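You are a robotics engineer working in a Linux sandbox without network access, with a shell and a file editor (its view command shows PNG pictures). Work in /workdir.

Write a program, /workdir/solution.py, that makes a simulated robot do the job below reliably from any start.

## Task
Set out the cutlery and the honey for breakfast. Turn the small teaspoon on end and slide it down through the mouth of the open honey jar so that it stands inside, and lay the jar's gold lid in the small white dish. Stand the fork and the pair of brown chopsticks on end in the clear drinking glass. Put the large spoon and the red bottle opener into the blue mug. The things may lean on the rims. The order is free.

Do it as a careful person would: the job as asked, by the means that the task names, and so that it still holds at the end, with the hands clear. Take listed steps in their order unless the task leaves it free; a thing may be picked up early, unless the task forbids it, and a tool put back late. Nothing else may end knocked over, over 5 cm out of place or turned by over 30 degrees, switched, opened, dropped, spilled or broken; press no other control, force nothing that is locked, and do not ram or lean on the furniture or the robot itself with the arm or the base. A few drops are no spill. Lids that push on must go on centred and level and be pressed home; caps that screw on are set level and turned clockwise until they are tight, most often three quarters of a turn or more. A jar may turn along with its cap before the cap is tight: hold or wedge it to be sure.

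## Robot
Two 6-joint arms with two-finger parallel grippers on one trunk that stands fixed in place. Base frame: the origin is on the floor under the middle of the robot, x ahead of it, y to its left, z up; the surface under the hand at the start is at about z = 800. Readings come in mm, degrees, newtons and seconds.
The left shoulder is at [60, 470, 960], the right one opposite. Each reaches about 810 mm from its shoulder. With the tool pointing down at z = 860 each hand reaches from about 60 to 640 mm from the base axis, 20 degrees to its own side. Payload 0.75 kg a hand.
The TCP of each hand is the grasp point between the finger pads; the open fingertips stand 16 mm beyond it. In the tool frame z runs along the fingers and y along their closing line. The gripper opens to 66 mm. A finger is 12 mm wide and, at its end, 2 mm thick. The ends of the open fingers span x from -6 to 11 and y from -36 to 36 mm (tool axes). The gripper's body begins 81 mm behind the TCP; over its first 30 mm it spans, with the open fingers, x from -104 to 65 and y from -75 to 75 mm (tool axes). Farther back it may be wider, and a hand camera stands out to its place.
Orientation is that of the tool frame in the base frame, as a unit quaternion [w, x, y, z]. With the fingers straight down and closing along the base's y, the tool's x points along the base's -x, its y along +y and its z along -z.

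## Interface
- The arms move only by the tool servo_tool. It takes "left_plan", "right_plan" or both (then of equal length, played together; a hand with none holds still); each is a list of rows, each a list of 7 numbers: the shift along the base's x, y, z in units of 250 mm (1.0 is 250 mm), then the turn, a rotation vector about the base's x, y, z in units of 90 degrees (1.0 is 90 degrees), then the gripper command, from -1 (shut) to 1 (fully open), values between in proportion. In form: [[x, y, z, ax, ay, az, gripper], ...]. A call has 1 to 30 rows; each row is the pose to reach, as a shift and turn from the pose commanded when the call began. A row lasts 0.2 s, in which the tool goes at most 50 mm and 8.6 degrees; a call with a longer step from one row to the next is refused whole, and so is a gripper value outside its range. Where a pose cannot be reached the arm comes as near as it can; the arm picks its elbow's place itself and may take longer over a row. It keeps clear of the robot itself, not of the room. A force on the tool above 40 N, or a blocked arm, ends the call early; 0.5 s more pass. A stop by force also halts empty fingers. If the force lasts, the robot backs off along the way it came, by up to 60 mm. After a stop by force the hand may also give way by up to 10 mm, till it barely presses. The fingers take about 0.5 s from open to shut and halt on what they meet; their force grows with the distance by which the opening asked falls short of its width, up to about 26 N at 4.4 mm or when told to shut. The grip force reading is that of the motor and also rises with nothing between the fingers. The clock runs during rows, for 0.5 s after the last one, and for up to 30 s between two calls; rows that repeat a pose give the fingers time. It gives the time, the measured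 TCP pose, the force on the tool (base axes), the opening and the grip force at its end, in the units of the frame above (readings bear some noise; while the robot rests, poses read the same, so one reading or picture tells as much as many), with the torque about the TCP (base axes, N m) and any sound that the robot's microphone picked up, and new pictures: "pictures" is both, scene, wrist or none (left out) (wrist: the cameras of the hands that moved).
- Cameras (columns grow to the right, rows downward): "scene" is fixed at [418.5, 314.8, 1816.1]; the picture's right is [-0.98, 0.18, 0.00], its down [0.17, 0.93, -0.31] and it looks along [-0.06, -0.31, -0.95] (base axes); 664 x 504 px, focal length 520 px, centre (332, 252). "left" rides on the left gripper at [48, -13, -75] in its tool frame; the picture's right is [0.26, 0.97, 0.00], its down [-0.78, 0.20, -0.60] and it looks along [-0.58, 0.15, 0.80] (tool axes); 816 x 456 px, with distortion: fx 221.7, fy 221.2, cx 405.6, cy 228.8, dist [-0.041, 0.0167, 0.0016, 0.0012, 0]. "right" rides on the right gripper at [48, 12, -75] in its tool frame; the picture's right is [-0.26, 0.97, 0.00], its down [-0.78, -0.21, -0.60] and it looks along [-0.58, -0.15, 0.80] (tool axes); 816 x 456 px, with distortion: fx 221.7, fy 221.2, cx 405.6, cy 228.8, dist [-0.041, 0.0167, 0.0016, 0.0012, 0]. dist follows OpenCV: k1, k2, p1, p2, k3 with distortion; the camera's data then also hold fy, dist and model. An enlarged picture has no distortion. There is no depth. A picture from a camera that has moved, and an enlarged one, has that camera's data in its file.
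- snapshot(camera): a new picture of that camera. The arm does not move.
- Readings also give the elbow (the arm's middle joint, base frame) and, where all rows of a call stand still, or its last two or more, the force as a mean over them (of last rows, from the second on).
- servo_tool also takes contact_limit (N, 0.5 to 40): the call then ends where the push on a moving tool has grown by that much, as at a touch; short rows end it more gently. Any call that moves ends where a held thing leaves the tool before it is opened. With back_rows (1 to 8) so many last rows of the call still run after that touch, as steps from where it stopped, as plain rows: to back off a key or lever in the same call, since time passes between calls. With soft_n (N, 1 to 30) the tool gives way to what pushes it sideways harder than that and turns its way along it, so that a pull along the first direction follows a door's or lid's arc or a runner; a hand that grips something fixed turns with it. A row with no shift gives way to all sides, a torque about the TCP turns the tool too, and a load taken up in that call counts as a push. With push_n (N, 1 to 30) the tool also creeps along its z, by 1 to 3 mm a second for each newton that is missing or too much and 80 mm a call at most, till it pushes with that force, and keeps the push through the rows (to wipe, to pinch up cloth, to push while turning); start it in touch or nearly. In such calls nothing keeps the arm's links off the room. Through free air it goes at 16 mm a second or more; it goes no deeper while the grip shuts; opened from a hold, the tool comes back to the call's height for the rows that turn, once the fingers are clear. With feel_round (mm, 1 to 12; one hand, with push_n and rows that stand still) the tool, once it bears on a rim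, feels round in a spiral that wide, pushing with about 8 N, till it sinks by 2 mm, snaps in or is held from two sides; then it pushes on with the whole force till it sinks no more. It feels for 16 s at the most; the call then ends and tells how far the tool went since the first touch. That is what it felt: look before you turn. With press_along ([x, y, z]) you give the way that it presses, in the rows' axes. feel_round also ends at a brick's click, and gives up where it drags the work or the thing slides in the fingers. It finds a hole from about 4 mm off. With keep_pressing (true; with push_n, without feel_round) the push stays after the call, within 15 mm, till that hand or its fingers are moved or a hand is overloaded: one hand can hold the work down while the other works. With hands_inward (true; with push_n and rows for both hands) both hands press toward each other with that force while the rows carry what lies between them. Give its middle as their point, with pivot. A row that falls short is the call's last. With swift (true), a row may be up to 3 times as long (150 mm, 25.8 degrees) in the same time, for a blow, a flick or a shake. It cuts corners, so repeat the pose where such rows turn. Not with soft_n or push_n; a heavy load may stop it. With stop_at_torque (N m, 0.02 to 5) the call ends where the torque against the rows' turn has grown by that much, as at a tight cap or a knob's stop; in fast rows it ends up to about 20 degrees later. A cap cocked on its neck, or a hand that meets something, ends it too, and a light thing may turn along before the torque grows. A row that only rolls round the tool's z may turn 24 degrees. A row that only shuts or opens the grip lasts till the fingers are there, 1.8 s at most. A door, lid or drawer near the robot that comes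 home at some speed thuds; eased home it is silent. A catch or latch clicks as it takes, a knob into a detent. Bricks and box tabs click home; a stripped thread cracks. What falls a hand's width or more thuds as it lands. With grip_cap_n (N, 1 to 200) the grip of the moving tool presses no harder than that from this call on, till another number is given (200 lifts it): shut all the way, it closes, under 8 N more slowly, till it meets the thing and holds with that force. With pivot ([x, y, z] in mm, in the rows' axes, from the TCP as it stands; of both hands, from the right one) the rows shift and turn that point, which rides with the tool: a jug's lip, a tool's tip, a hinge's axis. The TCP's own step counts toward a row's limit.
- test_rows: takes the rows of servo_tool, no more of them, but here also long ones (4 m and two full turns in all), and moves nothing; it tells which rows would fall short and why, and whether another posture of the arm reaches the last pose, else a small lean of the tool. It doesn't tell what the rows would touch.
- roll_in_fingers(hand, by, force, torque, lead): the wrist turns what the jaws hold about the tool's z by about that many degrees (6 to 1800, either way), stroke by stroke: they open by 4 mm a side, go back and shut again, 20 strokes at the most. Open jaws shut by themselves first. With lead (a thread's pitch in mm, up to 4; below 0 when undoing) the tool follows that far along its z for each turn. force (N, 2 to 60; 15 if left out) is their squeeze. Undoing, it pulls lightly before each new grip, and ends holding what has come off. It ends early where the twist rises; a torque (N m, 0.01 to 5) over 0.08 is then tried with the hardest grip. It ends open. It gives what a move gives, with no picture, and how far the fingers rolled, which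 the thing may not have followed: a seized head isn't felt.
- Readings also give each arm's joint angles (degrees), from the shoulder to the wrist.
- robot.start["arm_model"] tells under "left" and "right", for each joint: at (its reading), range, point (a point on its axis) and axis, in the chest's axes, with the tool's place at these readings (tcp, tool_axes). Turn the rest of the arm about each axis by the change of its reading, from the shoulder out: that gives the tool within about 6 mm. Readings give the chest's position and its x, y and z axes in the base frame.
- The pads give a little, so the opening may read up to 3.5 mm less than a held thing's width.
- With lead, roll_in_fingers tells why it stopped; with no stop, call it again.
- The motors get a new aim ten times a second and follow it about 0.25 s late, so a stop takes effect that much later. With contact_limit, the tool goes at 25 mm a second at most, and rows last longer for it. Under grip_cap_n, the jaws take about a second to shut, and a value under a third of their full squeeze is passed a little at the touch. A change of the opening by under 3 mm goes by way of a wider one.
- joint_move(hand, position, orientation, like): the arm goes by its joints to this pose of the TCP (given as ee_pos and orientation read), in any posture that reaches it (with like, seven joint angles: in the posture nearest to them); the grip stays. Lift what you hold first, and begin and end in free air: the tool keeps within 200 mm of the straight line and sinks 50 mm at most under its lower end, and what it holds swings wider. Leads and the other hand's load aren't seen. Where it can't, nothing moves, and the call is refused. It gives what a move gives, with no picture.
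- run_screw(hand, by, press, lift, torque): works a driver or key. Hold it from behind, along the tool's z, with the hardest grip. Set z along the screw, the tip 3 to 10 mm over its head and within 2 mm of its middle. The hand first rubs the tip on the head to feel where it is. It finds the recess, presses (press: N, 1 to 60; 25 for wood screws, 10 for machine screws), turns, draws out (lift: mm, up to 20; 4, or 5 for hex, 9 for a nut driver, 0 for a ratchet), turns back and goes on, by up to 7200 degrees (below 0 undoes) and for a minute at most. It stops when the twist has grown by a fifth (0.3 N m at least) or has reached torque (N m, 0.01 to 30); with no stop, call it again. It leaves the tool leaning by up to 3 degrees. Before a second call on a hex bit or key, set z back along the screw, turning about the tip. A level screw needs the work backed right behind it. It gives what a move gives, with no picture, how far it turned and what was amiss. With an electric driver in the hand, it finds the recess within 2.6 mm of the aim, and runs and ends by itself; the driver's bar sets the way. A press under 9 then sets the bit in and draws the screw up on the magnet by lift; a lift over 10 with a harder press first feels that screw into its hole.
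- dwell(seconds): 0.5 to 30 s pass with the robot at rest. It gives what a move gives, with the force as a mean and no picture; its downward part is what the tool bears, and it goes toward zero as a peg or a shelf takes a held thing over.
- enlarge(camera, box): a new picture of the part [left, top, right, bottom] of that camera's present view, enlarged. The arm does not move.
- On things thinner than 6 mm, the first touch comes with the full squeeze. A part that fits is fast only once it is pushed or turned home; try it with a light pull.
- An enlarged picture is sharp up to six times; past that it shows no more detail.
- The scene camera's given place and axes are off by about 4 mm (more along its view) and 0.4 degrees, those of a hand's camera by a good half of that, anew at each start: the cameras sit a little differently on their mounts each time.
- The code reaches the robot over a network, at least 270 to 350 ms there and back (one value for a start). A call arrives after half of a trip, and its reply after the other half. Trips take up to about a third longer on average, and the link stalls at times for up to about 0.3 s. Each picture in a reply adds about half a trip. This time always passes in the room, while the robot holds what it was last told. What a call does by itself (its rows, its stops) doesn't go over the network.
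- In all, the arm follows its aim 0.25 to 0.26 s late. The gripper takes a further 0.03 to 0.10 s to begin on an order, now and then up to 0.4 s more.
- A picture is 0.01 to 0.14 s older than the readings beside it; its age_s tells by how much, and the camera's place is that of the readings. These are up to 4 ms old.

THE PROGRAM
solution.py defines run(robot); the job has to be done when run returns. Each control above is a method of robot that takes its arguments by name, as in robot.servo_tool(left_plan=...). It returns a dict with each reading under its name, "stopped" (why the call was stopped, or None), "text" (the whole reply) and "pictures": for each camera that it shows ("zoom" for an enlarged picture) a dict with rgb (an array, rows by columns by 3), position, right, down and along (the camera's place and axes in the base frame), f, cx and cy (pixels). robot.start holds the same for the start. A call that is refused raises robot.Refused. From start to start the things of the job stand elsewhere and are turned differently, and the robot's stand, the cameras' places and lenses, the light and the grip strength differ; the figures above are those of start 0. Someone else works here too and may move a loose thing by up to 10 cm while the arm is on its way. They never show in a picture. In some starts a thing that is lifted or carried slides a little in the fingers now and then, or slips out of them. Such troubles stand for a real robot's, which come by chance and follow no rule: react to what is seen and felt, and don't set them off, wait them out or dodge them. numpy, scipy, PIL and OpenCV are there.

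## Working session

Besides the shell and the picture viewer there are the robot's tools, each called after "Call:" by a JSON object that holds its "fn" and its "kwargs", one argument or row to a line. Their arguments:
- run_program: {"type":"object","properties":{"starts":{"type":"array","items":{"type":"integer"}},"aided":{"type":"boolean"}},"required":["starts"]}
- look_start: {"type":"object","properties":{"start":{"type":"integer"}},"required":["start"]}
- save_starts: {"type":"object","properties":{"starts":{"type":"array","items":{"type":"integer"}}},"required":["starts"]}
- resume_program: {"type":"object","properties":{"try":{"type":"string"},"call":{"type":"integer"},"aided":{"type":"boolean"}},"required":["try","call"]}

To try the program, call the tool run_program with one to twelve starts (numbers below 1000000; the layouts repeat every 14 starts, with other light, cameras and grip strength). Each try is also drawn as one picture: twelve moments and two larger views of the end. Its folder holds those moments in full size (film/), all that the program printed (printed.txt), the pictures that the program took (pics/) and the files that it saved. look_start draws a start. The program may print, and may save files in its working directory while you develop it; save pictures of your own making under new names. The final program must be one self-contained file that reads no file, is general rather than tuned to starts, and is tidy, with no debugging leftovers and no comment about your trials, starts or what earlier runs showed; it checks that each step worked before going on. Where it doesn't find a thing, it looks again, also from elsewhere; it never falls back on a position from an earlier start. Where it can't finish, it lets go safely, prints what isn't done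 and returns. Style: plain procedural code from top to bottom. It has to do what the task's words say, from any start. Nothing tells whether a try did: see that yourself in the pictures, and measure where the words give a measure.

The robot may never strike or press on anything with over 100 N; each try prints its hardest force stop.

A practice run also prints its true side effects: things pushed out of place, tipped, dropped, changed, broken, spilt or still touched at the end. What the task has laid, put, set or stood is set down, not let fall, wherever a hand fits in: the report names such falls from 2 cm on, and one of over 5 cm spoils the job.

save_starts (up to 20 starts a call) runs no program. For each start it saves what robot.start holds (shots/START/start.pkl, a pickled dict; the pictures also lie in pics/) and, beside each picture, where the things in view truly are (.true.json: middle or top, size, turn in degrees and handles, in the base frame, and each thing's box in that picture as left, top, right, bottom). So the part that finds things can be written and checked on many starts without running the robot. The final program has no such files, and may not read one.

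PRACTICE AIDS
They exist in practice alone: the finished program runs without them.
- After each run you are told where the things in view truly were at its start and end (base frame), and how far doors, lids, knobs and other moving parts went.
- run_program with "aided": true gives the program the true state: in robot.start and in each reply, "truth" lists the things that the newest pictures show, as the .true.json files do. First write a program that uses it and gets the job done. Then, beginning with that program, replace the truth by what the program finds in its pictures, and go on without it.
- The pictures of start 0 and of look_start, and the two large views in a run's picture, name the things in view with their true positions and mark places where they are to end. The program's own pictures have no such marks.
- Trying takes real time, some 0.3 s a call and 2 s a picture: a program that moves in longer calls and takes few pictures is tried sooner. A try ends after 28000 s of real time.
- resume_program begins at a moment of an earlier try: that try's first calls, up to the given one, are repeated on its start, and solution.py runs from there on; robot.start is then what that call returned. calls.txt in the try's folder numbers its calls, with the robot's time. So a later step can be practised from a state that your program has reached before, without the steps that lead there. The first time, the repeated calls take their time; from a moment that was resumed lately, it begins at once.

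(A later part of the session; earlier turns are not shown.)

View /workdir/pics/a.png

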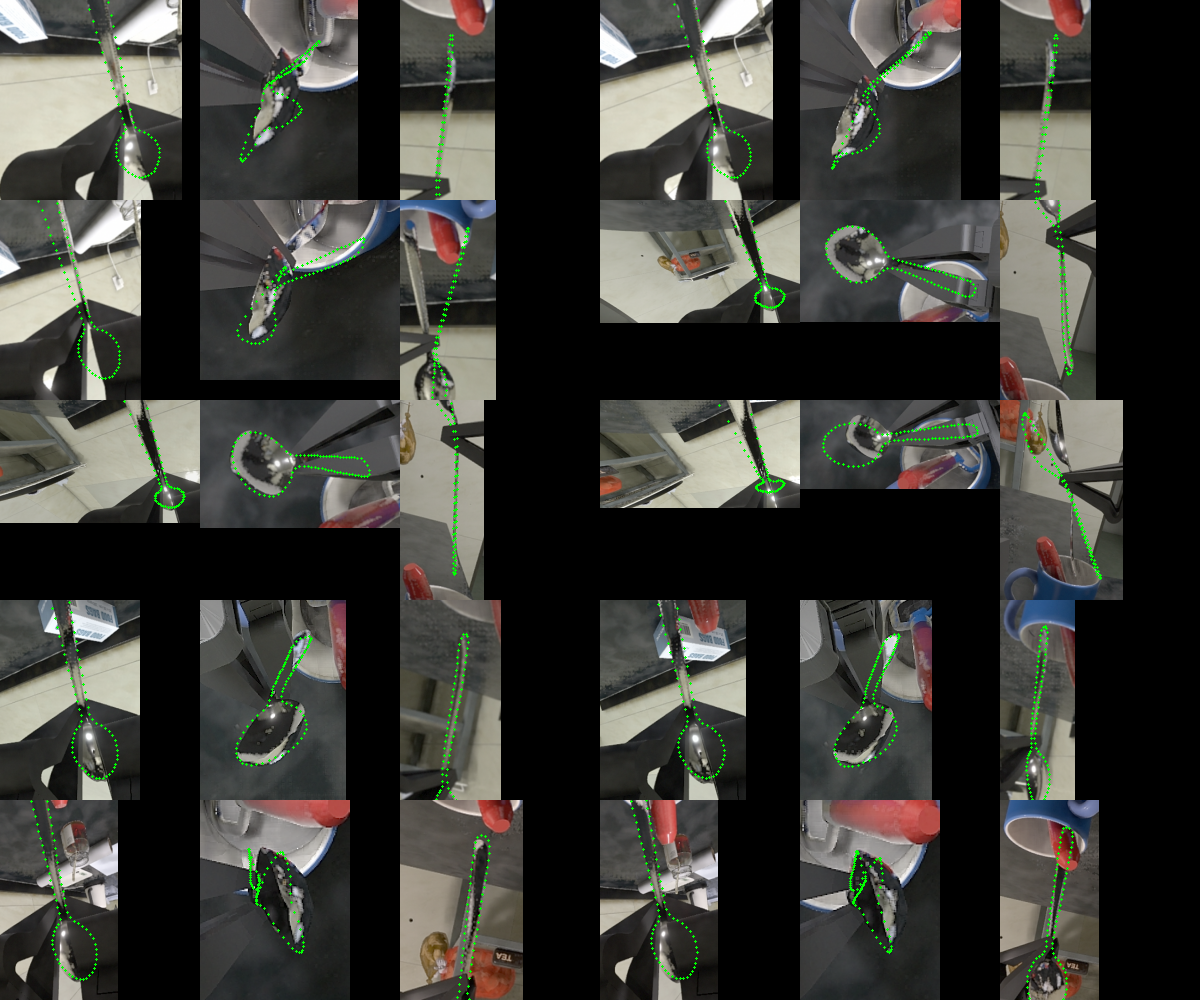

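```bash
cd /workdir && ls && wc -l src/*.py && cat src/10_base.py src/20_calib.py
```

```text
__pycache__
dev
old
pics
runs
shots
solution.py
src
start0
  262 src/10_base.py
  125 src/20_calib.py
  198 src/30_shapes.py
  161 src/40_find.py
  250 src/50_space.py
  219 src/60_plan.py
  161 src/70_look.py
  298 src/90_main.py
 1674 total
"""Set out the cutlery and the honey for breakfast.

Lengths are in mm and angles in degrees. A pose is a 4 x 4 matrix; most helpers also take stacks of them.
"""
import cv2
import numpy as np
from numpy.linalg import inv, norm
from scipy.spatial.distance import cdist
from scipy.spatial.transform import Rotation

TABLE = 800.0
UP = np.array([0.0, 0.0, 1.0])
HANDS = ("left", "right")
OTHER = {"left": "right", "right": "left"}
SIDE = {"left": -1.0, "right": 1.0}

# What the program has learnt so far: the last readings, the calibration, the things' poses.
state = {}
random = np.random.default_rng(0)


# ---------------------------------------------------------------- geometry

def unit(v):
    return np.asarray(v, float) / (norm(v, axis=-1, keepdims=True) + 1e-9)


def heading(degrees):
    a = np.radians(degrees)
    return np.stack([np.cos(a), np.sin(a), 0 * a], -1)


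def bearing(v):
    return np.degrees(np.arctan2(v[..., 1], v[..., 0]))


def angle_between(a, b):
    return np.degrees(np.arccos(np.clip(np.sum(unit(a) * unit(b), -1), -1, 1)))


def shift(vector):
    pose = np.tile(np.eye(4), np.shape(vector)[:-1] + (1, 1))
    pose[..., :3, 3] = vector
    return pose


def turn(vector):
    """The pose that turns by a rotation vector."""
    pose = shift(np.zeros(np.shape(vector)))
    pose[..., :3, :3] = Rotation.from_rotvec(np.radians(vector).reshape(-1, 3)).as_matrix().reshape(pose.shape[:-2] + (3, 3))
    return pose


def spin(axis, degrees):
    """The pose that turns about the x, y or z axis."""
    i, j = {"x": (1, 2), "y": (2, 0), "z": (0, 1)}[axis]
    a = np.radians(degrees)
    pose = np.tile(np.eye(4), np.shape(a) + (1, 1))
    pose[..., i, i] = pose[..., j, j] = np.cos(a)
    pose[..., j, i], pose[..., i, j] = np.sin(a), -np.sin(a)
    return pose


def nudge(x):
    """The pose made of a shift and a rotation vector, six numbers in all."""
    return shift(x[..., :3]) @ turn(x[..., 3:])


def raised(pose, height):
    return shift(np.multiply.outer(height, UP)) @ pose


def place(pose):
    return pose[..., :3, 3]


def axes(pose):
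    return pose[..., :3, :3]


def carried(pose, points):
    """Points that are given in the pose's frame, in the frame around it."""
    return np.asarray(points, float) @ np.swapaxes(axes(pose), -1, -2) + place(pose)[..., None, :]


def turn_between(a, b):
    """Rotation vector that takes the axes of pose a to those of pose b."""
    return Rotation.from_matrix(axes(b) @ np.swapaxes(axes(a), -1, -2)).as_rotvec(degrees=True)


def options(**values):
    """All combinations of the values, as one array under each name."""
    return dict(zip(values, (grid.ravel() for grid in np.meshgrid(*values.values(), indexing="ij"))))


def search(score, spread, stages, first=1500, count=400):
    """Differential evolution round zero; score(guesses, stage) rates rows of numbers. Gives the best and its score."""
    guesses = np.vstack([0 * spread, random.normal(size=(first, len(spread))) * spread])
    for stage in stages:
        scores = score(guesses, stage)
        best = guesses[np.argsort(-scores)[:count // 10]]
        a, b, c = best[random.integers(len(best), size=(3, count))]
        guesses = np.vstack([best, a + 0.8 * random.random((count, 1)) * (b - c)
                             + 0.04 * spread * random.random((count, 1)) * random.normal(size=a.shape)])
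    return best[0], scores.max()


# ---------------------------------------------------------------- arms

SHOULDER = {"left": np.array([60.0, 470.0, 960.0]), "right": np.array([60.0, -470.0, 960.0])}
UPPER_ARM, FOREARM, HAND_LENGTH, ELBOW_BEND = 305.9, 300.0, 200.0, 11.25
FULL_OPENING = 66.0


def tool_pose(position, azimuth, tilt, roll=0.0):
    """Fingers tilted from straight down toward the azimuth; at roll 0 the camera is on the low side."""
    return shift(position) @ spin("z", azimuth) @ spin("y", 180 - np.asarray(tilt)) @ spin("z", roll)


def links(hand, q):
    """The elbow's place, the wrist's place and the tool's pose at these joint angles."""
    s = SIDE[hand]
    base = spin("z", s * q[..., 0])
    fore = base @ spin("y", q[..., 1] + q[..., 2])
    tool = fore @ spin("z", s * q[..., 3]) @ spin("y", q[..., 4]) @ spin("z", s * q[..., 5])
    elbow = SHOULDER[hand] + UPPER_ARM * (base @ spin("y", q[..., 1] + ELBOW_BEND))[..., :3, 2]
    wrist = elbow + FOREARM * fore[..., :3, 2]
    tool[..., :3, 3] = wrist + HAND_LENGTH * tool[..., :3, 2]
    return elbow, wrist, tool


def forward(hand, q):
    return links(hand, q)[2]


def inverse(hand, tool):
    """Joint angles for a pose of the tool; where it is too far, the elbow comes out straight."""
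    s = SIDE[hand]
    w = place(tool) - HAND_LENGTH * tool[..., :3, 2] - SHOULDER[hand]
    bend = np.arccos(np.clip((np.sum(w * w, -1) - UPPER_ARM ** 2 - FOREARM ** 2) / (2 * UPPER_ARM * FOREARM), -1, 1))
    lean = np.degrees(np.arctan2(norm(w[..., :2], axis=-1), w[..., 2])
                      - np.arctan2(FOREARM * np.sin(bend), UPPER_ARM + FOREARM * np.cos(bend)))
    M = spin("y", -lean - np.degrees(bend)) @ spin("z", -bearing(w)) @ tool
    return np.stack([s * bearing(w), lean - ELBOW_BEND, np.degrees(bend) + ELBOW_BEND, s * bearing(M[..., :3, 2]),
                     np.degrees(np.arccos(np.clip(M[..., 2, 2], -1, 1))), s * bearing(M[..., 2, :2] * [-1, 1])], -1)


def read_pose(hand):
    w, x, y, z = state["reply"][hand + "_orientation"]
    return shift(state["reply"][hand + "_ee_pos"]) @ turn(Rotation.from_quat([x, y, z, w]).as_rotvec(degrees=True))


def joints(hand):
    """The true joint angles."""
    return inverse(hand, read_pose(hand)) + state["errors"][hand]


def hand_pose(hand):
    """The true pose of the tool."""
    return forward(hand, joints(hand))


def opening(hand):
    return state["reply"][hand + "_opening"]


def arms_as_read():
    return {hand: (inverse(hand, read_pose(hand)), opening(hand)) for hand in HANDS}


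# ---------------------------------------------------------------- cameras

def view_of(picture, camera):
    """A picture with all that is needed to place its camera, whose axes are right, down and along."""
    view = {key: picture[key] for key in ("rgb", "f", "cx", "cy")}
    mount = shift(picture["position"])
    mount[:3, :3] = np.array([picture["right"], picture["down"], picture["along"]]).T
    return dict(view, camera=camera, fy=picture.get("fy", picture["f"]), dist=picture.get("dist"), arms=arms_as_read(),
                mount=inv(read_pose(camera)) @ mount if camera in HANDS else mount)


def camera_pose(view, errors=None):
    """The true pose of a view's camera."""
    errors, camera = errors or state["errors"], view["camera"]
    mount = view["mount"] @ nudge(errors[camera + " camera"])
    return forward(camera, view["arms"][camera][0] + errors[camera]) @ mount if camera in HANDS else mount


def project(view, points, eye=None):
    """Pixels (column, row) at which points appear."""
    eye = camera_pose(view) if eye is None else eye
    d = (np.asarray(points) - place(eye)) @ axes(eye)
    z = np.maximum(d[..., 2], 1e-3)
    x, y = np.clip(d[..., 0] / z, -2.6, 2.6), np.clip(d[..., 1] / z, -2.6, 2.6)
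    if view["dist"] is not None:
        k1, k2, p1, p2, k3 = view["dist"]
        r = x * x + y * y
        g = 1 + r * (k1 + r * (k2 + r * k3))
        x, y = x * g + 2 * p1 * x * y + p2 * (r + 2 * x * x), y * g + p1 * (r + 2 * y * y) + 2 * p2 * x * y
    return np.stack([view["cx"] - 0.5 + view["f"] * x, view["cy"] - 0.5 + view["fy"] * y], -1)


def hit_table(eye, rays):
    """Where rays, given in a camera's axes, meet the counter."""
    d = rays @ axes(eye).T
    return place(eye) + d * ((TABLE - place(eye)[2]) / np.minimum(d[..., 2], -1e-6))[..., None]


def shows(view, points, eye=None):
    """Which points lie in the view and are not hidden by the fingers of the camera's own hand."""
    eye = camera_pose(view) if eye is None else eye
    uv = project(view, points, eye)
    seen = np.all((uv >= 0) & (uv <= np.array(view["rgb"].shape[1::-1]) - 1), -1)
    if view["camera"] in HANDS:
        lens, d = place(view["mount"]), (points - place(eye)) @ axes(eye) @ axes(view["mount"]).T
        t = (12 - lens[0]) / np.minimum(d[..., 0], -1e-6)
        y, z = np.abs(lens[1] + t * d[..., 1]) - view["arms"][view["camera"]][1] / 2, lens[2] + t * d[..., 2]
        seen &= ((z > 22 - 0.45 * np.maximum(y, 0)) | ((y < -8) & (z > -45))) & (d @ view["mount"][:3, 2] > 10)
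    return seen


def pick(image, uv):
    """An image's values at a 2-d array of pixels; zero outside it."""
    return cv2.remap(image, np.clip(uv, -9, 9999).astype(np.float32), None, cv2.INTER_LINEAR)


def sample(view, points, eye=None):
    """Colours at a 2-d array of points, and which of them the view shows."""
    return pick(view["rgb"], project(view, points, eye)).astype(np.float32), shows(view, points, eye)


def plane(area, step, z=TABLE):
    """Grid of points over the area (x from, x to, y from, y to); rows follow x, columns y."""
    x, y = np.meshgrid(np.arange(area[0], area[1], step), np.arange(area[2], area[3], step), indexing="ij")
    return np.stack([x, y, np.full(x.shape, z)], -1)


def mosaic(views, points):
    """One picture of the points from several views of the same camera, and which of them it shows."""
    total, weight = np.zeros(points.shape, np.float32), np.zeros(points.shape[:2], np.float32)
    for view in views:
        colours, seen = sample(view, points)
        w = np.minimum(cv2.distanceTransform(seen.astype(np.uint8), cv2.DIST_L1, 3), 20) * (view["f"] / 1000) ** 4
        total += colours * w[..., None]
        weight += w
    return total / np.maximum(weight, 1e-9)[..., None], weight > 0


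def snapshot(robot, camera):
    return view_of(robot.snapshot(camera=camera)["pictures"][camera], camera)


def close_up(robot, camera, points):
    """Enlarged picture round the points."""
    whole = dict(state["lenses"][camera], arms=arms_as_read())
    size = np.array(whole["rgb"].shape[1::-1])
    uv = np.clip(project(whole, points).reshape(-1, 2), 0, size)
    low, high = uv.min(0), uv.max(0)
    half = np.clip(np.max((high - low) / size), 1 / 6, 1) * size / 2
    middle = np.clip((low + high) / 2, half, size - half)
    box = [int(round(v)) for v in np.r_[middle - half, middle + half]]
    return view_of(robot.enlarge(camera=camera, box=box)["pictures"]["zoom"], camera)
# ---------------------------------------------------------------- calibration
# The pattern of the counter, as the scene camera maps it, is found again in the hand cameras' pictures.
# That gives the joints' offsets and the errors of all three camera mounts.

MAP_AREA, MAP_STEP, PATCH = (200, 790, -520, 540), 1.5, 14
EXPECTED_ERRORS = {"left": [1.5, 1, 1.5, 4, 3, 3], "right": [1.5, 1, 1.5, 4, 3, 3],
                   "left camera": [1.5, 1.5, 1.5, 0.2, 0.2, 0.2], "right camera": [1.5, 1.5, 1.5, 0.2, 0.2, 0.2],
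                   "scene camera": [4, 4, 6, 0.4, 0.4, 0.4]}


def pattern(colours, seen):
    """The counter's pattern at an even contrast, and where the counter is bare."""
    smooth = cv2.GaussianBlur(colours, (0, 0), 0.8)
    grey = smooth.mean(-1)
    filled = np.where(seen, grey, np.median(grey[seen]) if seen.any() else 0)
    ground = cv2.medianBlur(np.clip(filled, 0, 255).astype(np.uint8), 31).astype(np.float32)
    odd = (grey + 8 > 1.7 * (ground + 8)) | (grey > 110) | (np.ptp(smooth, axis=-1) > 10 + 0.25 * grey) | ~seen
    bare = (cv2.dilate(odd.astype(np.uint8), np.ones((5, 5), np.uint8)) == 0).astype(np.float32)

    def blur(a, sigma):
        return cv2.GaussianBlur(a * bare, (0, 0), sigma) / (cv2.GaussianBlur(bare, (0, 0), sigma) + 1e-4)

    fine = blur(np.log(colours.mean(-1) + 8), 1.3)
    detail = fine - blur(fine, 6)
    return np.tanh(0.7 * detail / (np.sqrt(blur(detail ** 2, 6)) + 0.015)) * bare, bare


def map_counter(views):
    points = plane(MAP_AREA, MAP_STEP)
    state["map"] = {"points": points, "pattern": pattern(*mosaic(views, points))[0],
                    "view": views[0], "eye": camera_pose(views[0])}


def correlate(view, eye, reach):
    """Patches of the view, put on the map by this camera pose, and how well each fits the map round there."""
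    points = state["map"]["points"]
    colours, seen = sample(view, points, eye)
    mine, bare = pattern(colours, seen & (unit(place(eye) - points)[..., 2] > 0.35))
    known = cv2.copyMakeBorder(state["map"]["pattern"], reach, reach, reach, reach, cv2.BORDER_CONSTANT)
    usable = cv2.blur(bare, (2 * PATCH + 1, 2 * PATCH + 1), borderType=cv2.BORDER_CONSTANT) > 0.65
    step = max(7, int(np.sqrt(usable.sum() / 250)))
    cells = [(i, j) for i in range(PATCH, usable.shape[0] - PATCH, step)
             for j in range(PATCH, usable.shape[1] - PATCH, step) if usable[i, j]]
    fits = [cv2.matchTemplate(known[i - PATCH:i + PATCH + 1 + 2 * reach, j - PATCH:j + PATCH + 1 + 2 * reach],
                              mine[i - PATCH:i + PATCH + 1, j - PATCH:j + PATCH + 1], cv2.TM_CCOEFF_NORMED)
            for i, j in cells]
    return np.array([points[cell] for cell in cells]), np.array(fits)


def rough_pose(view):
    """The camera pose, within a wide range, at which most patches fit the map."""
    reach, eye = 36, camera_pose(view)
    places, fits = correlate(view, eye, reach)
    if len(places) < 10:
        return eye
    rays = carried(inv(eye), places)
    slopes = np.array([hit_table(eye @ nudge(e / 2), rays) - hit_table(eye @ nudge(-e / 2), rays) for e in np.eye(6)])
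    fits = np.array([cv2.dilate(np.maximum(fit, 0) ** 3, np.ones((3, 3))) for fit in fits])

    def score(guesses, _):
        cell = np.clip(np.rint(np.tensordot(guesses, slopes[..., :2], 1) / MAP_STEP).astype(int) + reach, 0, 2 * reach)
        return fits[np.arange(len(fits)), cell[..., 0], cell[..., 1]].mean(-1)

    return eye @ nudge(search(score, np.array([8, 8, 8, 3.5, 3.5, 3.5]), range(12), 5000, 1000)[0])


def match_to_map(view, eye, reach):
    """Pairs of rays, from this view and from the scene camera, to the same spots of the counter."""
    mine, theirs, weights = [], [], []
    for spot, fit in zip(*correlate(view, eye, reach)):
        i, j = np.unravel_index(fit.argmax(), fit.shape)
        if fit[i, j] < 0.5 or not (0 < i < 2 * reach and 0 < j < 2 * reach):
            continue
        peak = [k - reach + 0.5 * (a - c) / (a + c - 2 * b - 1e-9)
                for k, (a, b, c) in ((i, fit[i - 1:i + 2, j]), (j, fit[i, j - 1:j + 2]))]
        mine.append(spot)
        theirs.append(spot + MAP_STEP * np.r_[peak, 0])
        weights.append(min(1, (fit[i, j] - 0.3) / 0.5) * min(1, 250 / norm(spot - place(eye))))
    return {"view": view, "weights": np.array(weights)[:, None], "mine": carried(inv(eye), np.reshape(mine, (-1, 3))),
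            "theirs": carried(inv(state["map"]["eye"]), np.reshape(theirs, (-1, 3)))}


def mismatch(match, errors):
    return (hit_table(camera_pose(match["view"], errors), match["mine"])
            - hit_table(camera_pose(state["map"]["view"], errors), match["theirs"]))[:, :2]


def fit_errors(softness):
    """Fit all errors to the matches; a match that is more than softness mm off counts little."""
    names = list(EXPECTED_ERRORS)
    scale = np.concatenate([EXPECTED_ERRORS[name] for name in names])
    x = np.concatenate([state["errors"][name] for name in names])
    weights = np.vstack([match["weights"] for match in state["matches"]])

    def misses(x):
        errors = dict(zip(names, x.reshape(-1, 6)))
        return np.vstack([mismatch(match, errors) for match in state["matches"]])

    for _ in range(2):
        r = misses(x)
        J = np.stack([(misses(x + 0.01 * e) - r) / 0.01 for e in np.eye(len(x))], -1)
        step = np.zeros(len(x))
        for _ in range(10):
            w = 0.5 * weights / (1 + np.sum((r + J @ step) ** 2, -1, keepdims=True) / softness ** 2)
            A = (J * w[..., None]).reshape(-1, len(x))
            step = -np.linalg.solve(A.T @ A + np.diag(scale ** -2.0), A.T @ (r * w).ravel() + x / scale ** 2)
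        x = x + step
    state["errors"] = dict(zip(names, x.reshape(-1, 6)))


def agreeing(match):
    return int(np.sum(norm(mismatch(match, state["errors"]), axis=1) < 2))


def calibrate(scene_views, views):
    """Fit the errors to the hand cameras' views; tells for each hand how many of its views agree with the fit."""
    map_counter(scene_views)
    state["matches"] = [match_to_map(view, rough_pose(view), 6) for view in views]
    for softness in (30, 8, 3):
        fit_errors(softness)
    for reach, softness in ((8, 2.5), (4, 1.5)):
        map_counter(scene_views)
        state["matches"] = [match_to_map(view, camera_pose(view), reach) for view in views]
        fit_errors(softness)
    return {hand: sum(agreeing(m) >= 30 for m in state["matches"] if m["view"]["camera"] == hand) for hand in HANDS}
```

```bash
cd /workdir && cat src/30_shapes.py
```

```text
# ---------------------------------------------------------------- the things' shapes

# A piece of cutlery lies along its own x, from the handle's end, with z up from the counter. Each row is a
# section: x, half width, height of its edges, and how far it bulges below and above them.
CUTLERY = {
    "teaspoon": [(0, 1.5, 1.5, 1, 1), (1.5, 3.5, 1.5, 1, 1), (5, 4.8, 1.8, 1, 1), (20, 4.7, 3.5, 1, 1), (45, 3.9, 7, 1, 1),
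                 (75, 2.9, 11.5, 1, 1), (88, 2.4, 12.5, 1, 1), (94, 3.3, 12, 2, 0), (98, 8.3, 11.5, 4.5, 0),
                 (105, 12.3, 11, 8, 0), (110, 14, 10.5, 9.5, 0), (116, 14.5, 10, 10, 0), (123, 13.6, 10, 9, 0),
                 (130, 11, 9.5, 7, 0), (135, 8, 9.5, 4.5, 0), (140, 3, 9.5, 1, 0)],
    "large spoon": [(0, 2, 1.5, 1, 1), (2, 4.6, 1.5, 1, 1), (7, 6.4, 1.8, 1, 1), (20, 6.4, 3.3, 1, 1), (60, 5.3, 8.8, 1, 1),
                    (100, 3.9, 15, 1, 1), (119, 3.2, 16.5, 1, 1), (128, 4, 15.5, 2.5, 0), (134, 11, 15, 6, 0),
                    (140, 15.5, 14, 10, 0), (149, 19, 13.5, 12.5, 0), (157, 20, 13, 13, 0), (167, 19, 12.5, 11.5, 0),
                    (177, 15.5, 12, 9, 0), (185, 10.5, 12, 6, 0), (190, 4, 12, 1, 0)],
    "fork": [(0, 1.5, 1.5, 1, 1), (2, 4.2, 1.5, 1, 1), (7, 5.8, 2, 1, 1), (40, 5.2, 5, 1, 1), (90, 3.2, 11, 1, 1),
             (108, 2.5, 12, 1, 1), (117, 3.3, 10.7, 1, 1), (125, 6.5, 8, 1, 1), (135, 10.5, 5, 1, 1), (146, 12.5, 2.5, 1, 1),
             (162, 12.3, 2, 1, 1), (178, 11.8, 8, 1, 1), (195.5, 11, 21, 1, 1)],
    "bottle opener": [(0, 6, 11, 6, 6), (8, 10.3, 11, 10.3, 10.3), (30, 11.8, 11, 11, 11.8), (57, 10.3, 11, 10.3, 10.3),
                      (89, 7.7, 11, 7.7, 7.7), (90, 5.5, 11, 5.5, 5.5), (98, 5.5, 11, 5.5, 5.5), (101, 11, 11, 1.5, 1.5),
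                      (106, 18, 11, 1.5, 1.5), (112, 21, 11, 1.5, 1.5), (136, 20.8, 11, 1.5, 1.5),
                      (140.5, 16, 11, 1.5, 1.5), (142, 10, 11, 1.5, 1.5)],
    "chopsticks": [(0, 7.3, 4, 3.5, 3.5), (25.5, 7.3, 4, 3.5, 3.5), (26, 8.8, 4, 4, 4), (76, 8.8, 4, 4, 4),
                   (77, 6.8, 4, 3, 3), (230.5, 5, 4, 1.7, 1.7)],
}
TWO_FACED = ("teaspoon", "large spoon", "fork")
# Edges inside a piece's outline, each from one (x, y) to another: tines, the opener's hole, the paper band.
MARKS = {"fork": [(152, y, 192, y) for y in (-8.8, -4.8, -1.8, 1.8, 4.8, 8.8)],
         "bottle opener": [(116, -14, 131, -14), (116, 14, 131, 14), (134, -11, 134, 11)],
         "chopsticks": [(26, -7, 26, 7), (76, -7, 76, 7)]}

# A round thing stands on its own origin. Each row is a circle: radius, height, and how far round it shows to
# either side of the viewer. FLANKS gives the outer wall, as radius and height at its foot and at its top.
ROUND = {"jar": [(26.5, 95, 180), (22.5, 95, 180), (31, 82, 80), (35, 65, 110), (35.5, 5, 80)],
         "glass": [(39.3, 92, 180), (37.5, 92, 180), (34.5, 4, 80), (26, 10, 180)],
         "mug": [(39.5, 95, 180), (35.5, 95, 180), (38, 2, 80)],
         "dish": [(42.5, 30, 180), (23.5, 10, 180)],
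         "lid": [(28.7, 14, 180), (29.5, 1, 80)]}
FLANKS = {"jar": (35.5, 8, 35.5, 64), "glass": (34.5, 4, 39.5, 90), "mug": (39, 4, 39.5, 93)}
FLOOR = {"jar": 5.0, "glass": 12.0, "mug": 7.0, "dish": 10.0}
GOALS = {"lid": "dish", "teaspoon": "jar", "bottle opener": "mug", "large spoon": "mug", "fork": "glass", "chopsticks": "glass"}


def length(name):
    return float(CUTLERY[name][-1][0])


def sections(name, x):
    """Half width, height, lower and upper bulge of a piece of cutlery at these distances from its handle's end."""
    rows = np.array(CUTLERY[name], float)
    return [np.interp(x, rows[:, 0], rows[:, k]) for k in (1, 2, 3, 4)]


def spine(name, x):
    """Points along the middle of a piece of cutlery, in its own frame."""
    _, z, below, above = sections(name, x)
    return np.stack([np.asarray(x, float), 0 * z, z + (above - below) / 2], -1)


def middle(name):
    return spine(name, length(name) / 2) if name in CUTLERY else np.zeros(3)


def skin(name):
    """Points on the surface of a piece of cutlery or of the lid, in its own frame."""
    if name == "lid":
        return np.vstack([29 * heading(np.arange(0, 360, 20)) + height * UP for height in (0, 14)])
    x, width, z, below, above = np.array(CUTLERY[name], float).T
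    return np.vstack([np.c_[x, y, h] for y, h in ((width, z), (-width, z), (0 * x, z - below), (0 * x, z + above))])


def grounded(name, pose):
    """The pose, shifted up or down till the thing just touches the counter."""
    return raised(pose, TABLE - carried(pose, skin(name))[..., 2].min(-1))


def lying(name, face_down):
    """The pose in which a thing lies on the bare counter along x, with its middle over the origin."""
    poses = grounded(name, spin("y", np.arange(-12, 12.1, 0.5) if face_down else [0]) @ spin("x", 180 * face_down) @ shift(-middle(name)))
    return poses[carried(poses, skin(name))[..., 2].mean(-1).argmin()]


def strokes_along(points):
    return np.stack([points[1:], points[:-1]], 1)


def outline(name, eye):
    """Short strokes, as pairs of points in the thing's frame, along the edges that show from the point eye."""
    if name in ROUND:
        lines = [radius * heading(bearing(eye) + np.linspace(-arc, arc, arc // 7 + 2)) + height * UP
                 for radius, height, arc in ROUND[name]]
        if name in FLANKS and norm(eye[:2]) > 100:
            foot, low, top, high = FLANKS[name]
            edge = np.degrees(np.arccos(top / norm(eye[:2])))
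            lines += [np.linspace(foot * out + low * UP, top * out + high * UP, 7)
                      for out in heading(bearing(eye) + np.array([edge, -edge]))]
        return np.vstack([strokes_along(line) for line in lines])
    rows = np.array(CUTLERY[name], float)
    rows = np.vstack([rows[0] * [1, 0, 1, 0, 0], rows, rows[-1] * [1, 0, 1, 0, 0]])
    way = np.r_[0, np.cumsum(norm(np.diff(rows[:, :2], axis=0) * [1, 1.5], axis=1))]
    x, width, z, below, above = (np.interp(np.linspace(0, way[-1], 42), way, column) for column in rows.T)
    sight = unit(eye - spine(name, x))
    lines = []
    for side in (1, -1):
        ny, nz = side * sight[:, 2], -side * sight[:, 1]
        depth = np.where(nz > 0, above, below)
        reach = np.hypot(width * ny, depth * nz) + 1e-6
        lines.append(np.stack([x, width ** 2 * ny / reach, z + depth ** 2 * nz / reach], -1))
    for mark in MARKS.get(name, ()):
        points = np.linspace(mark[:2], mark[2:], 4)
        _, z, _, above = sections(name, points[:, 0])
        lines.append(np.c_[points, z + np.sign(eye[2]) * above])
    return np.vstack([strokes_along(line) for line in lines])


# ---------------------------------------------------------------- fitting shapes to pictures

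BLURS = (4, 2, 1, 0.5)


def edge_field(image, noise=1.2):
    """The direction of the edges as a doubled angle; its length is near one on an edge that stands out."""
    image = cv2.GaussianBlur(image.astype(np.float32), (0, 0), 0.9)
    gx, gy = (cv2.Sobel(image, cv2.CV_32F, *order, scale=1 / 8) for order in ((1, 0), (0, 1)))
    xx, xy, yy = (gx * gx).mean(-1), (gx * gy).mean(-1), (gy * gy).mean(-1)
    around = cv2.GaussianBlur(np.sqrt(xx + yy), (0, 0), 8) ** 2
    return np.dstack([yy - xx, -2 * xy]) / (xx + yy + 2 * around + noise ** 2)[..., None]


def arms_in(view):
    """Balls that fill the arms, other than the camera's own, as they stood when the picture was taken."""
    return np.vstack([arm_balls(hand, q + state["errors"][hand], gap)
                      for hand, (q, gap) in view["arms"].items() if hand != view["camera"]])


def hidden(points, eye, balls):
    """Which points the balls hide from the point eye."""
    sight = unit(eye - points)
    offset = balls[:, :3] - points[:, None]
    along = np.clip(np.sum(offset * sight[:, None], -1), 0, norm(eye - points, axis=1)[:, None])
    return np.any(norm(offset - along[..., None] * sight[:, None], axis=-1) < balls[:, 3], 1)


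def witnesses_of(views, name, pose, part=(-99, 999), anywhere=False):
    """From each view that shows enough of a thing at this pose, what is needed to rate poses near it.

    Only the part between two values of the thing's x counts. With anywhere, the pose is only a rough guess: no
    stroke is taken to be hidden, and the edges of the arms are wiped out instead.
    """
    witnesses = []
    for view in views:
        if "field" not in view:
            view["field"] = edge_field(view["rgb"].astype(np.float32) - view.get("before", 0))
        eye, field, arms = camera_pose(view), view["field"].copy(), arms_in(view)
        strokes = outline(name, 1e5 * UP if anywhere else place(inv(pose) @ eye))
        strokes = strokes[(strokes[:, 0, 0] > part[0]) & (strokes[:, 0, 0] < part[1])]
        points = carried(pose, strokes.mean(1))
        if anywhere:
            arms = arms[shows(view, arms[:, :3], eye) | (carried(inv(eye), arms[:, :3])[:, 2] > 150)]
            radii = view["f"] * arms[:, 3] / norm(arms[:, :3] - place(eye), axis=1)
            for spot, radius in zip(project(view, arms[:, :3], eye), radii):
                cv2.circle(field, spot.astype(int).tolist(), int(radius), (0, 0), -1)
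        else:
            strokes = strokes[shows(view, points, eye) & ~hidden(points, place(eye), arms)]
        if len(strokes) >= 12:
            pixel = view["f"] / norm(points.mean(0) - place(eye))
            fields = [cv2.GaussianBlur(field, (0, 0), max(0.5, blur * pixel)) * max(1, blur) for blur in BLURS]
            witnesses.append({"view": view, "eye": eye, "strokes": strokes, "fields": fields})
    return witnesses


def rate(witnesses, poses, level):
    """How well the outline at each pose lies on the views' edges, at one of the blurs."""
    agreements = []
    for seen in witnesses:
        ends = project(seen["view"], carried(poses, seen["strokes"].reshape(-1, 3)), seen["eye"])
        a, b = ends[:, 0::2], ends[:, 1::2]
        dx, dy = np.moveaxis(b - a, -1, 0)
        field = pick(seen["fields"][level], (a + b) / 2)
        agreements.append((field[..., 0] * (dx * dx - dy * dy) + field[..., 1] * 2 * dx * dy) / (dx * dx + dy * dy + 0.1))
    return np.hstack(agreements).mean(-1)


def fit(name, views, pose, spread, frame=None, part=(-99, 999)):
    """The pose near the given one at which a thing fits the views best, and the mean agreement there.

    spread gives the likely shifts and turns in the axes of frame, or about the thing's middle in the base's axes.
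    """
    frame = shift(carried(pose, [middle(name)])[0]) if frame is None else frame
    spread = np.array(spread, float)
    witnesses = witnesses_of(views, name, pose, part)
    if not witnesses:
        return pose, 0.0

    def score(guesses, level):
        return (rate(witnesses, frame @ nudge(guesses) @ inv(frame) @ pose, level)
                - 0.004 * np.sum((guesses / (spread + 1e-6)) ** 2, -1))

    best = frame @ nudge(search(score, spread, (0, 0, 1, 1, 1, 2, 2, 2, 3, 3, 3, 3))[0]) @ inv(frame) @ pose
    return best, float(rate(witnesses, best[None], 3)[0])
```

```bash
cd /workdir && cat src/90_main.py
```

```text
# ---------------------------------------------------------------- handling

NEAR_HEIGHT = 28.0
TRIES, IN_A_ROW = 10, 5


def go_straight(robot, hand, tool, pace=0.4):
    return follow(robot, hand, line(hand, hand_pose(hand), tool)[1:], pace=pace)


def feel_down(robot, hand, tool, heights, lag):
    """Lower the hand to one height above a pose after another, till it lags behind because it has met something."""
    for height in heights:
        free = go_straight(robot, hand, raised(tool, height), 0.25)
        note("down", height, place(hand_pose(hand)) - place(tool), state["reply"][hand + "_wrist_force"][2], level=1)  # DEV
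        if not free or place(hand_pose(hand))[2] > place(tool)[2] + height + lag:
            break


def holding(hand):
    return state["arms"][hand]["gap"] == 0 and opening(hand) > 0.7


def apart(name, a, b):
    """How far a thing's parts are from one another at two poses."""
    points = thing_balls(name)[:, :3] if name in CUTLERY else np.zeros((1, 3))
    return norm(carried(a, points) - carried(b, points), axis=1).max()


def lowest(name, pose):
    """The lowest point of a thing at this pose."""
    balls = balls_at(pose, thing_balls(name))
    points = balls[:, :3] - balls[:, 3:] * UP
    return points[points[:, 2].argmin()]


def still_there(name, view):
    """Whether a hand's view shows a thing where it was found; its pose is then made more exact."""
    known = state["things"][name]
    pose, agreement = fit(name, [view], known, lying_spread(name, 5))
    other, other_agreement = fit(name, [view], known, [45, 45, 0, 0, 0, 0])
    note("look %.2f wide %.2f at %.0f" % (agreement, other_agreement, apart(name, pose, other)), versus(name, pose))  # DEV
    keep("look", (name, view, known, pose, last_truth()))  # DEV
    if agreement < CONVINCING[name] or other_agreement > agreement + 0.05 and apart(name, pose, other) > 12:
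        return False
    state["things"][name] = pose
    return True


def seen_in_hand(name, hold, views):
    """A held thing's pose in the hand as the views show it, or None. A far slide has to show clearly to be believed."""
    tool = hand_pose(hold["hand"])
    known = tool @ hold["in hand"]
    spreads = ([3, 2, 2, 2, 3, 2], [15, 2, 4, 2, 22, 3]) if name in CUTLERY else ([2, 1, 2, 1, 3, 0], [8, 1, 5, 1, 15, 0])
    # Held by its neck, a spoon may roll in the fingers, which swings its bowl but not its handle.
    part = (-99, hold["x"] if name in TWO_FACED and hold["end"] == -1 else 999)
    near, far = (fit(name, views, known, spread, tool @ shift(PINCH), part) for spread in spreads)
    pose, agreement = far if far[1] > near[1] + 0.04 and norm(turn_between(known, far[0])) < 50 else near
    change = shift(-PINCH) @ inv(tool) @ pose @ inv(hold["in hand"]) @ shift(PINCH)  # DEV
    note("in hand %.2f %.2f" % (near[1], far[1]), opening(hold["hand"]), place(change), turn_between(np.eye(4), change), versus(name, pose))  # DEV
    keep("in hand", (name, views, tool, hold["in hand"], pose, state["things"], last_truth()))  # DEV
    return inv(tool) @ pose if agreement > 0.13 else None


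def looks_wrong(name, hold, view):
    """Whether a hand's own view shows the place of the thing that it should hold, and the thing is not there."""
    tool = hand_pose(hold["hand"])
    _, agreement = fit(name, [view], tool @ hold["in hand"], [5, 2, 2, 2, 6, 2], tool @ shift(PINCH))
    note("lifted %.2f" % agreement, opening(hold["hand"]))  # DEV
    return agreement < 0.18 and bool(witnesses_of([view], name, tool @ hold["in hand"]))


def let_go(robot, hand, gap):
    """Open the fingers and rise."""
    set_fingers(robot, hand, gap)
    go_straight(robot, hand, raised(hand_pose(hand), 50))


def pick_up(robot, name, hold):
    """Grip a thing and lift it, noting its pose in the hand; on failure the hand is empty."""
    hand, things = hold["hand"], state["things"]
    if not (travel(robot, hand, inverse(hand, raised(hold["tool"], LOOK_HEIGHT)), hold["gap"])
            and still_there(name, close_up(robot, hand, around(name, things[name], 20)))):
        return False
    if not (reach(robot, hand, raised(grasp_pose(name, things[name], hold), NEAR_HEIGHT))
            and still_there(name, snapshot(robot, hand))):
        go_straight(robot, hand, raised(hand_pose(hand), 50))
        return False

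    tool = grasp_pose(name, things[name], hold)
    reach(robot, hand, raised(tool, 12), pace=0.3, within=1.5 if name == "lid" else 2.5)
    tips = tip_height(name, things[name], hold["x"])
    feel_down(robot, hand, tool, [6, 3, 0] if tips > 7 else [0] if tips else [-2, -4.5, -7], 2.5 if tips else 1.2)
    ease(robot, hand)
    state["handled"][name] = hold["end"]
    if place(hand_pose(hand))[2] < place(tool)[2] + (10 if tips > 7 else 6):
        set_fingers(robot, hand, 0)
    note("shut", opening(hand), round(breadth(name, hold["x"]), 1), place(hand_pose(hand)) - place(tool))  # DEV
    if holding(hand) and -9 < opening(hand) - breadth(name, hold["x"]) < 4:
        in_hand = inv(hand_pose(hand)) @ things[name]
        hold["in hand"] = shift([0, -grip_point(name, in_hand, hold["x"])[1], 0]) @ in_hand
        if go_straight(robot, hand, raised(tool, LIFT)) and holding(hand):
            if not looks_wrong(name, hold, snapshot(robot, hand)):
                return True
            feel_down(robot, hand, tool, [8, 3], 3)
    let_go(robot, hand, hold["gap"])
    return False


def lay_down(robot, name, hold, pose):
    """Carry a held thing to a pose on the counter and let it go there; if there is no way, set it down where it is."""
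    hand, tool = hold["hand"], grasp_pose(name, pose, hold)
    hanging = max(0, TABLE - lowest(name, tool @ hold["in hand"])[2])
    for _ in range(3):
        if not holding(hand):
            return
        if travel(robot, hand, inverse(hand, raised(tool, LIFT + hanging)), held=(name, hold["in hand"])):
            break
        go_straight(robot, hand, raised(hand_pose(hand), 40))
    else:
        tool, hanging = raised(hand_pose(hand), TABLE - lowest(name, hand_pose(hand) @ hold["in hand"])[2]), 0
    height = place(hand_pose(hand))[2] - place(tool)[2]
    feel_down(robot, hand, tool, np.r_[np.arange(height - 18, 12, -12), 8, 2], 5)
    state["things"][name] = tool @ inv(grasp_pose(name, pose, hold)) @ pose
    let_go(robot, hand, hold["gap"])


def start_watching(robot, name, hold, way):
    """Turn the idle hand's camera on the vessel; gives its view and the scene camera's before the thing comes."""
    hand, vessel = hold["hand"], GOALS[name]
    postures = np.vstack([hold["lifted"], inverse(hand, raised(hold["tool"], LOOK_HEIGHT)), way["joints"][[0, 4, 6]]])
    q = viewpoint(OTHER[hand], over_rim(vessel), worker=arm_balls(hand, postures, 40).reshape(-1, 4), across=way["down"][:3, 1])
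    posted = q is not None and travel(robot, OTHER[hand], q, FULL_OPENING)
    views = [close_up(robot, "scene", surroundings(vessel))]
    pose, agreement = fit(vessel, views, state["things"][vessel], lying_spread(vessel, 2))
    if agreement > CONVINCING[vessel]:
        state["things"][vessel] = pose
    if posted:
        views.append(aligned(close_up(robot, OTHER[hand], surroundings(vessel)), vessel))
    return views


def watch(robot, vessel, before):
    """The same views anew; what counts in them is what has changed."""
    return [dict(close_up(robot, view["camera"], surroundings(vessel)), mount=view["mount"], before=view["rgb"]) for view in before]


def vessel_in_place(vessel, views):
    plain = [{key: value for key, value in view.items() if key not in ("before", "field")} for view in views]
    pose, agreement = fit(vessel, plain, state["things"][vessel], lying_spread(vessel, 4))
    note("vessel %.2f" % agreement, place(pose) - place(state["things"][vessel]), versus(vessel, pose))  # DEV
    return agreement > 0.8 * CONVINCING[vessel] and norm(place(pose) - place(state["things"][vessel])) < 6


def hover(robot, name, hold, way, before):
    """Hold a thing over its vessel as it is seen to sit in the fingers; gives the way down from there, or None."""
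    hand, vessel = hold["hand"], GOALS[name]
    for _ in range(4):
        reach(robot, hand, way["above"], within=4)
        if not holding(hand):
            return None
        views = watch(robot, vessel, before)
        seen = seen_in_hand(name, hold, [snapshot(robot, hand)] + (views if name in CUTLERY else []))
        if seen is None or not vessel_in_place(vessel, views):
            return None
        change, hold["in hand"] = apart(name, seen, hold["in hand"]), seen
        way = placing(name, hold, seen, joints(hand), 0.1)
        if not way or change < 12 and apart(name, hand_pose(hand) @ seen, way["above"] @ seen) < 15:
            return way
    return None


def enter(robot, name, hold, way, before):
    """Lower a held thing through its vessel's mouth and on to the bottom; False if it is seen or felt to miss."""
    hand, vessel = hold["hand"], GOALS[name]
    mouth = max(12, place(way["above"])[2] - place(way["down"])[2] - RIM_GAP - 20)
    if not (reach(robot, hand, way["above"], within=2) and reach(robot, hand, raised(way["down"], mouth), pace=0.35)):
        return False
    views = watch(robot, vessel, before) if name in CUTLERY else []
    seen = seen_in_hand(name, hold, [snapshot(robot, hand)] + views)
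    hold["in hand"] = hold["in hand"] if seen is None else seen
    pose = hand_pose(hand) @ hold["in hand"]
    foot = (lowest(name, pose) if name in CUTLERY else place(pose)) - place(state["things"][vessel])
    note("foot", foot)  # DEV
    if name == "lid":
        if norm(foot[:2]) < 10:
            feel_down(robot, hand, way["down"], [0], 4)
    elif norm(foot[:2]) < WALLS[vessel][0] + 3 and foot[2] < WALLS[vessel][2] - 5 and vessel_in_place(vessel, views):
        feel_down(robot, hand, way["down"], [22, 10, 0], 6)
    return place(hand_pose(hand))[2] < place(way["down"])[2] + mouth / 2


def put_in(robot, name, hold, before):
    """Take a held thing to its vessel and leave it there. If that fails, it stays in the hand, unless it slipped out."""
    hand, vessel = hold["hand"], GOALS[name]
    way = placing(name, hold, hold["in hand"], joints(hand))
    if not (way and travel(robot, hand, way["joints"][0], held=(name, hold["in hand"]))):
        return
    for _ in range(3):
        way = hover(robot, name, hold, way, before)
        if not way:
            return
        note("way", "az %.0f cost %.1f room %.0f" % (bearing(way["down"][:3, 2]), way["cost"], way["room"]))  # DEV
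        entered = enter(robot, name, hold, way, before)
        if entered or not holding(hand):
            break
        go_straight(robot, hand, way["above"])
    else:
        return
    back = shift(place(way["back"]) - place(way["down"])) @ hand_pose(hand)
    set_fingers(robot, hand, release_gap(name, hold))
    go_straight(robot, hand, back)
    state["things"][name], there = in_vessel(name, hold["end"], watch(robot, vessel, before) + [snapshot(robot, hand)])
    if (there or inspect(robot, name) or entered) and not strays(robot, [name]):
        state["done"].append(name)


def serve(robot, name):
    """One try at getting a thing into its vessel, or at least to a place from which it can be got there."""
    plan = best_plan(name, state["things"][name])
    if plan:
        hold, aside = plan["hold"], None if name in state["handled"] else state["things"][name]
        note(name, {k: v for k, v in hold.items() if k in ("hand", "end", "x", "tilt", "roll", "bank")}, "cost %.1f" % plan["cost"])  # DEV
        before = start_watching(robot, name, hold, plan["way"])
    else:
        hold, aside = relocation(name)
        note(name, "no plan", hold and {k: v for k, v in hold.items() if k in ("hand", "end", "x", "tilt", "roll", "bank", "cost")}, aside is not None and (place(aside), bearing(aside[:3, 0])))  # DEV
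    if not (hold and pick_up(robot, name, hold)):
        return
    if plan:
        put_in(robot, name, hold, before)
    if holding(hold["hand"]):
        aside = better_place(name, hold) if aside is None else aside
        lay_down(robot, name, hold, state["things"][name] if aside is None else aside)


# ---------------------------------------------------------------- the job

def get_ready(robot):
    """Bring the arms to a known posture and calibrate them; gives the scene camera's and the hands' views of the counter."""
    state["lenses"] = {camera: view_of(picture, camera) for camera, picture in robot.start["pictures"].items()}
    for hand in HANDS:
        q = inverse(hand, parking(hand))
        x, y, z, w = Rotation.from_matrix(axes(parking(hand))).as_quat()
        state["reply"] = robot.joint_move(hand=hand, position=place(parking(hand)).tolist(), orientation=[w, x, y, z],
                                          like=np.insert(q, 2, 0).tolist())
        state["arms"][hand] = {"aim": q, "slack": np.zeros(6), "gap": FULL_OPENING}
    for _ in range(2):
        tiles, views = scene_tiles(robot, True), list(lookouts(robot))
        good = calibrate(tiles, views)
        note("calibrated", [agreeing(m) for m in state["matches"]], state["errors"]["left"], state["errors"]["right"])  # DEV
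        keep("errors", state["errors"])  # DEV
        if min(good.values()) >= 3:
            return tiles, views
    return None, None


def to_do():
    return [name for name in GOALS if name not in state["done"]]


def needed():
    """The things that still have to be handled and their vessels, in the order in which they are sought."""
    return [name for name in CONVINCING if any(name in (piece, GOALS[piece]) for piece in to_do())]


def lay_the_table(robot):
    tiles, views = get_ready(robot)
    if not tiles:
        return
    survey(robot, locate(robot, needed(), top_view(tiles), tiles + views))
    learn_background(tiles)
    note("first", *[versus(name, pose, 8) for name, pose in state["things"].items()])  # DEV
    spots = np.vstack([around(name, pose, 0) for name, pose in state["things"].items()])[:, :2]
    state["stretch"] = spots.min(0), spots.max(0)
    tries = dict.fromkeys(GOALS, 0)
    while any(tries[name] < TRIES for name in to_do()):
        name = min(to_do(), key=lambda name: tries[name] // IN_A_ROW)
        tries[name] += 1
        if name in state["things"] and GOALS[name] in state["things"]:
            serve(robot, name)
        survey(robot, needed())
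        if not to_do():
            for name, pose in strays(robot, state["done"]).items():
                state["things"][name] = pose
                state["done"].remove(name)


def run(robot):
    state.update(reply=robot.start, errors={name: np.zeros(6) for name in EXPECTED_ERRORS}, things={}, done=[], handled={}, arms={})
    try:
        lay_the_table(robot)
    except robot.Refused as refusal:
        print(f"The robot refused a call: {refusal}")
    for name in to_do():
        print(f"Not done: {name} into the {GOALS[name]}.")
    if not to_do():
        print("Done: everything is in its place.")
```

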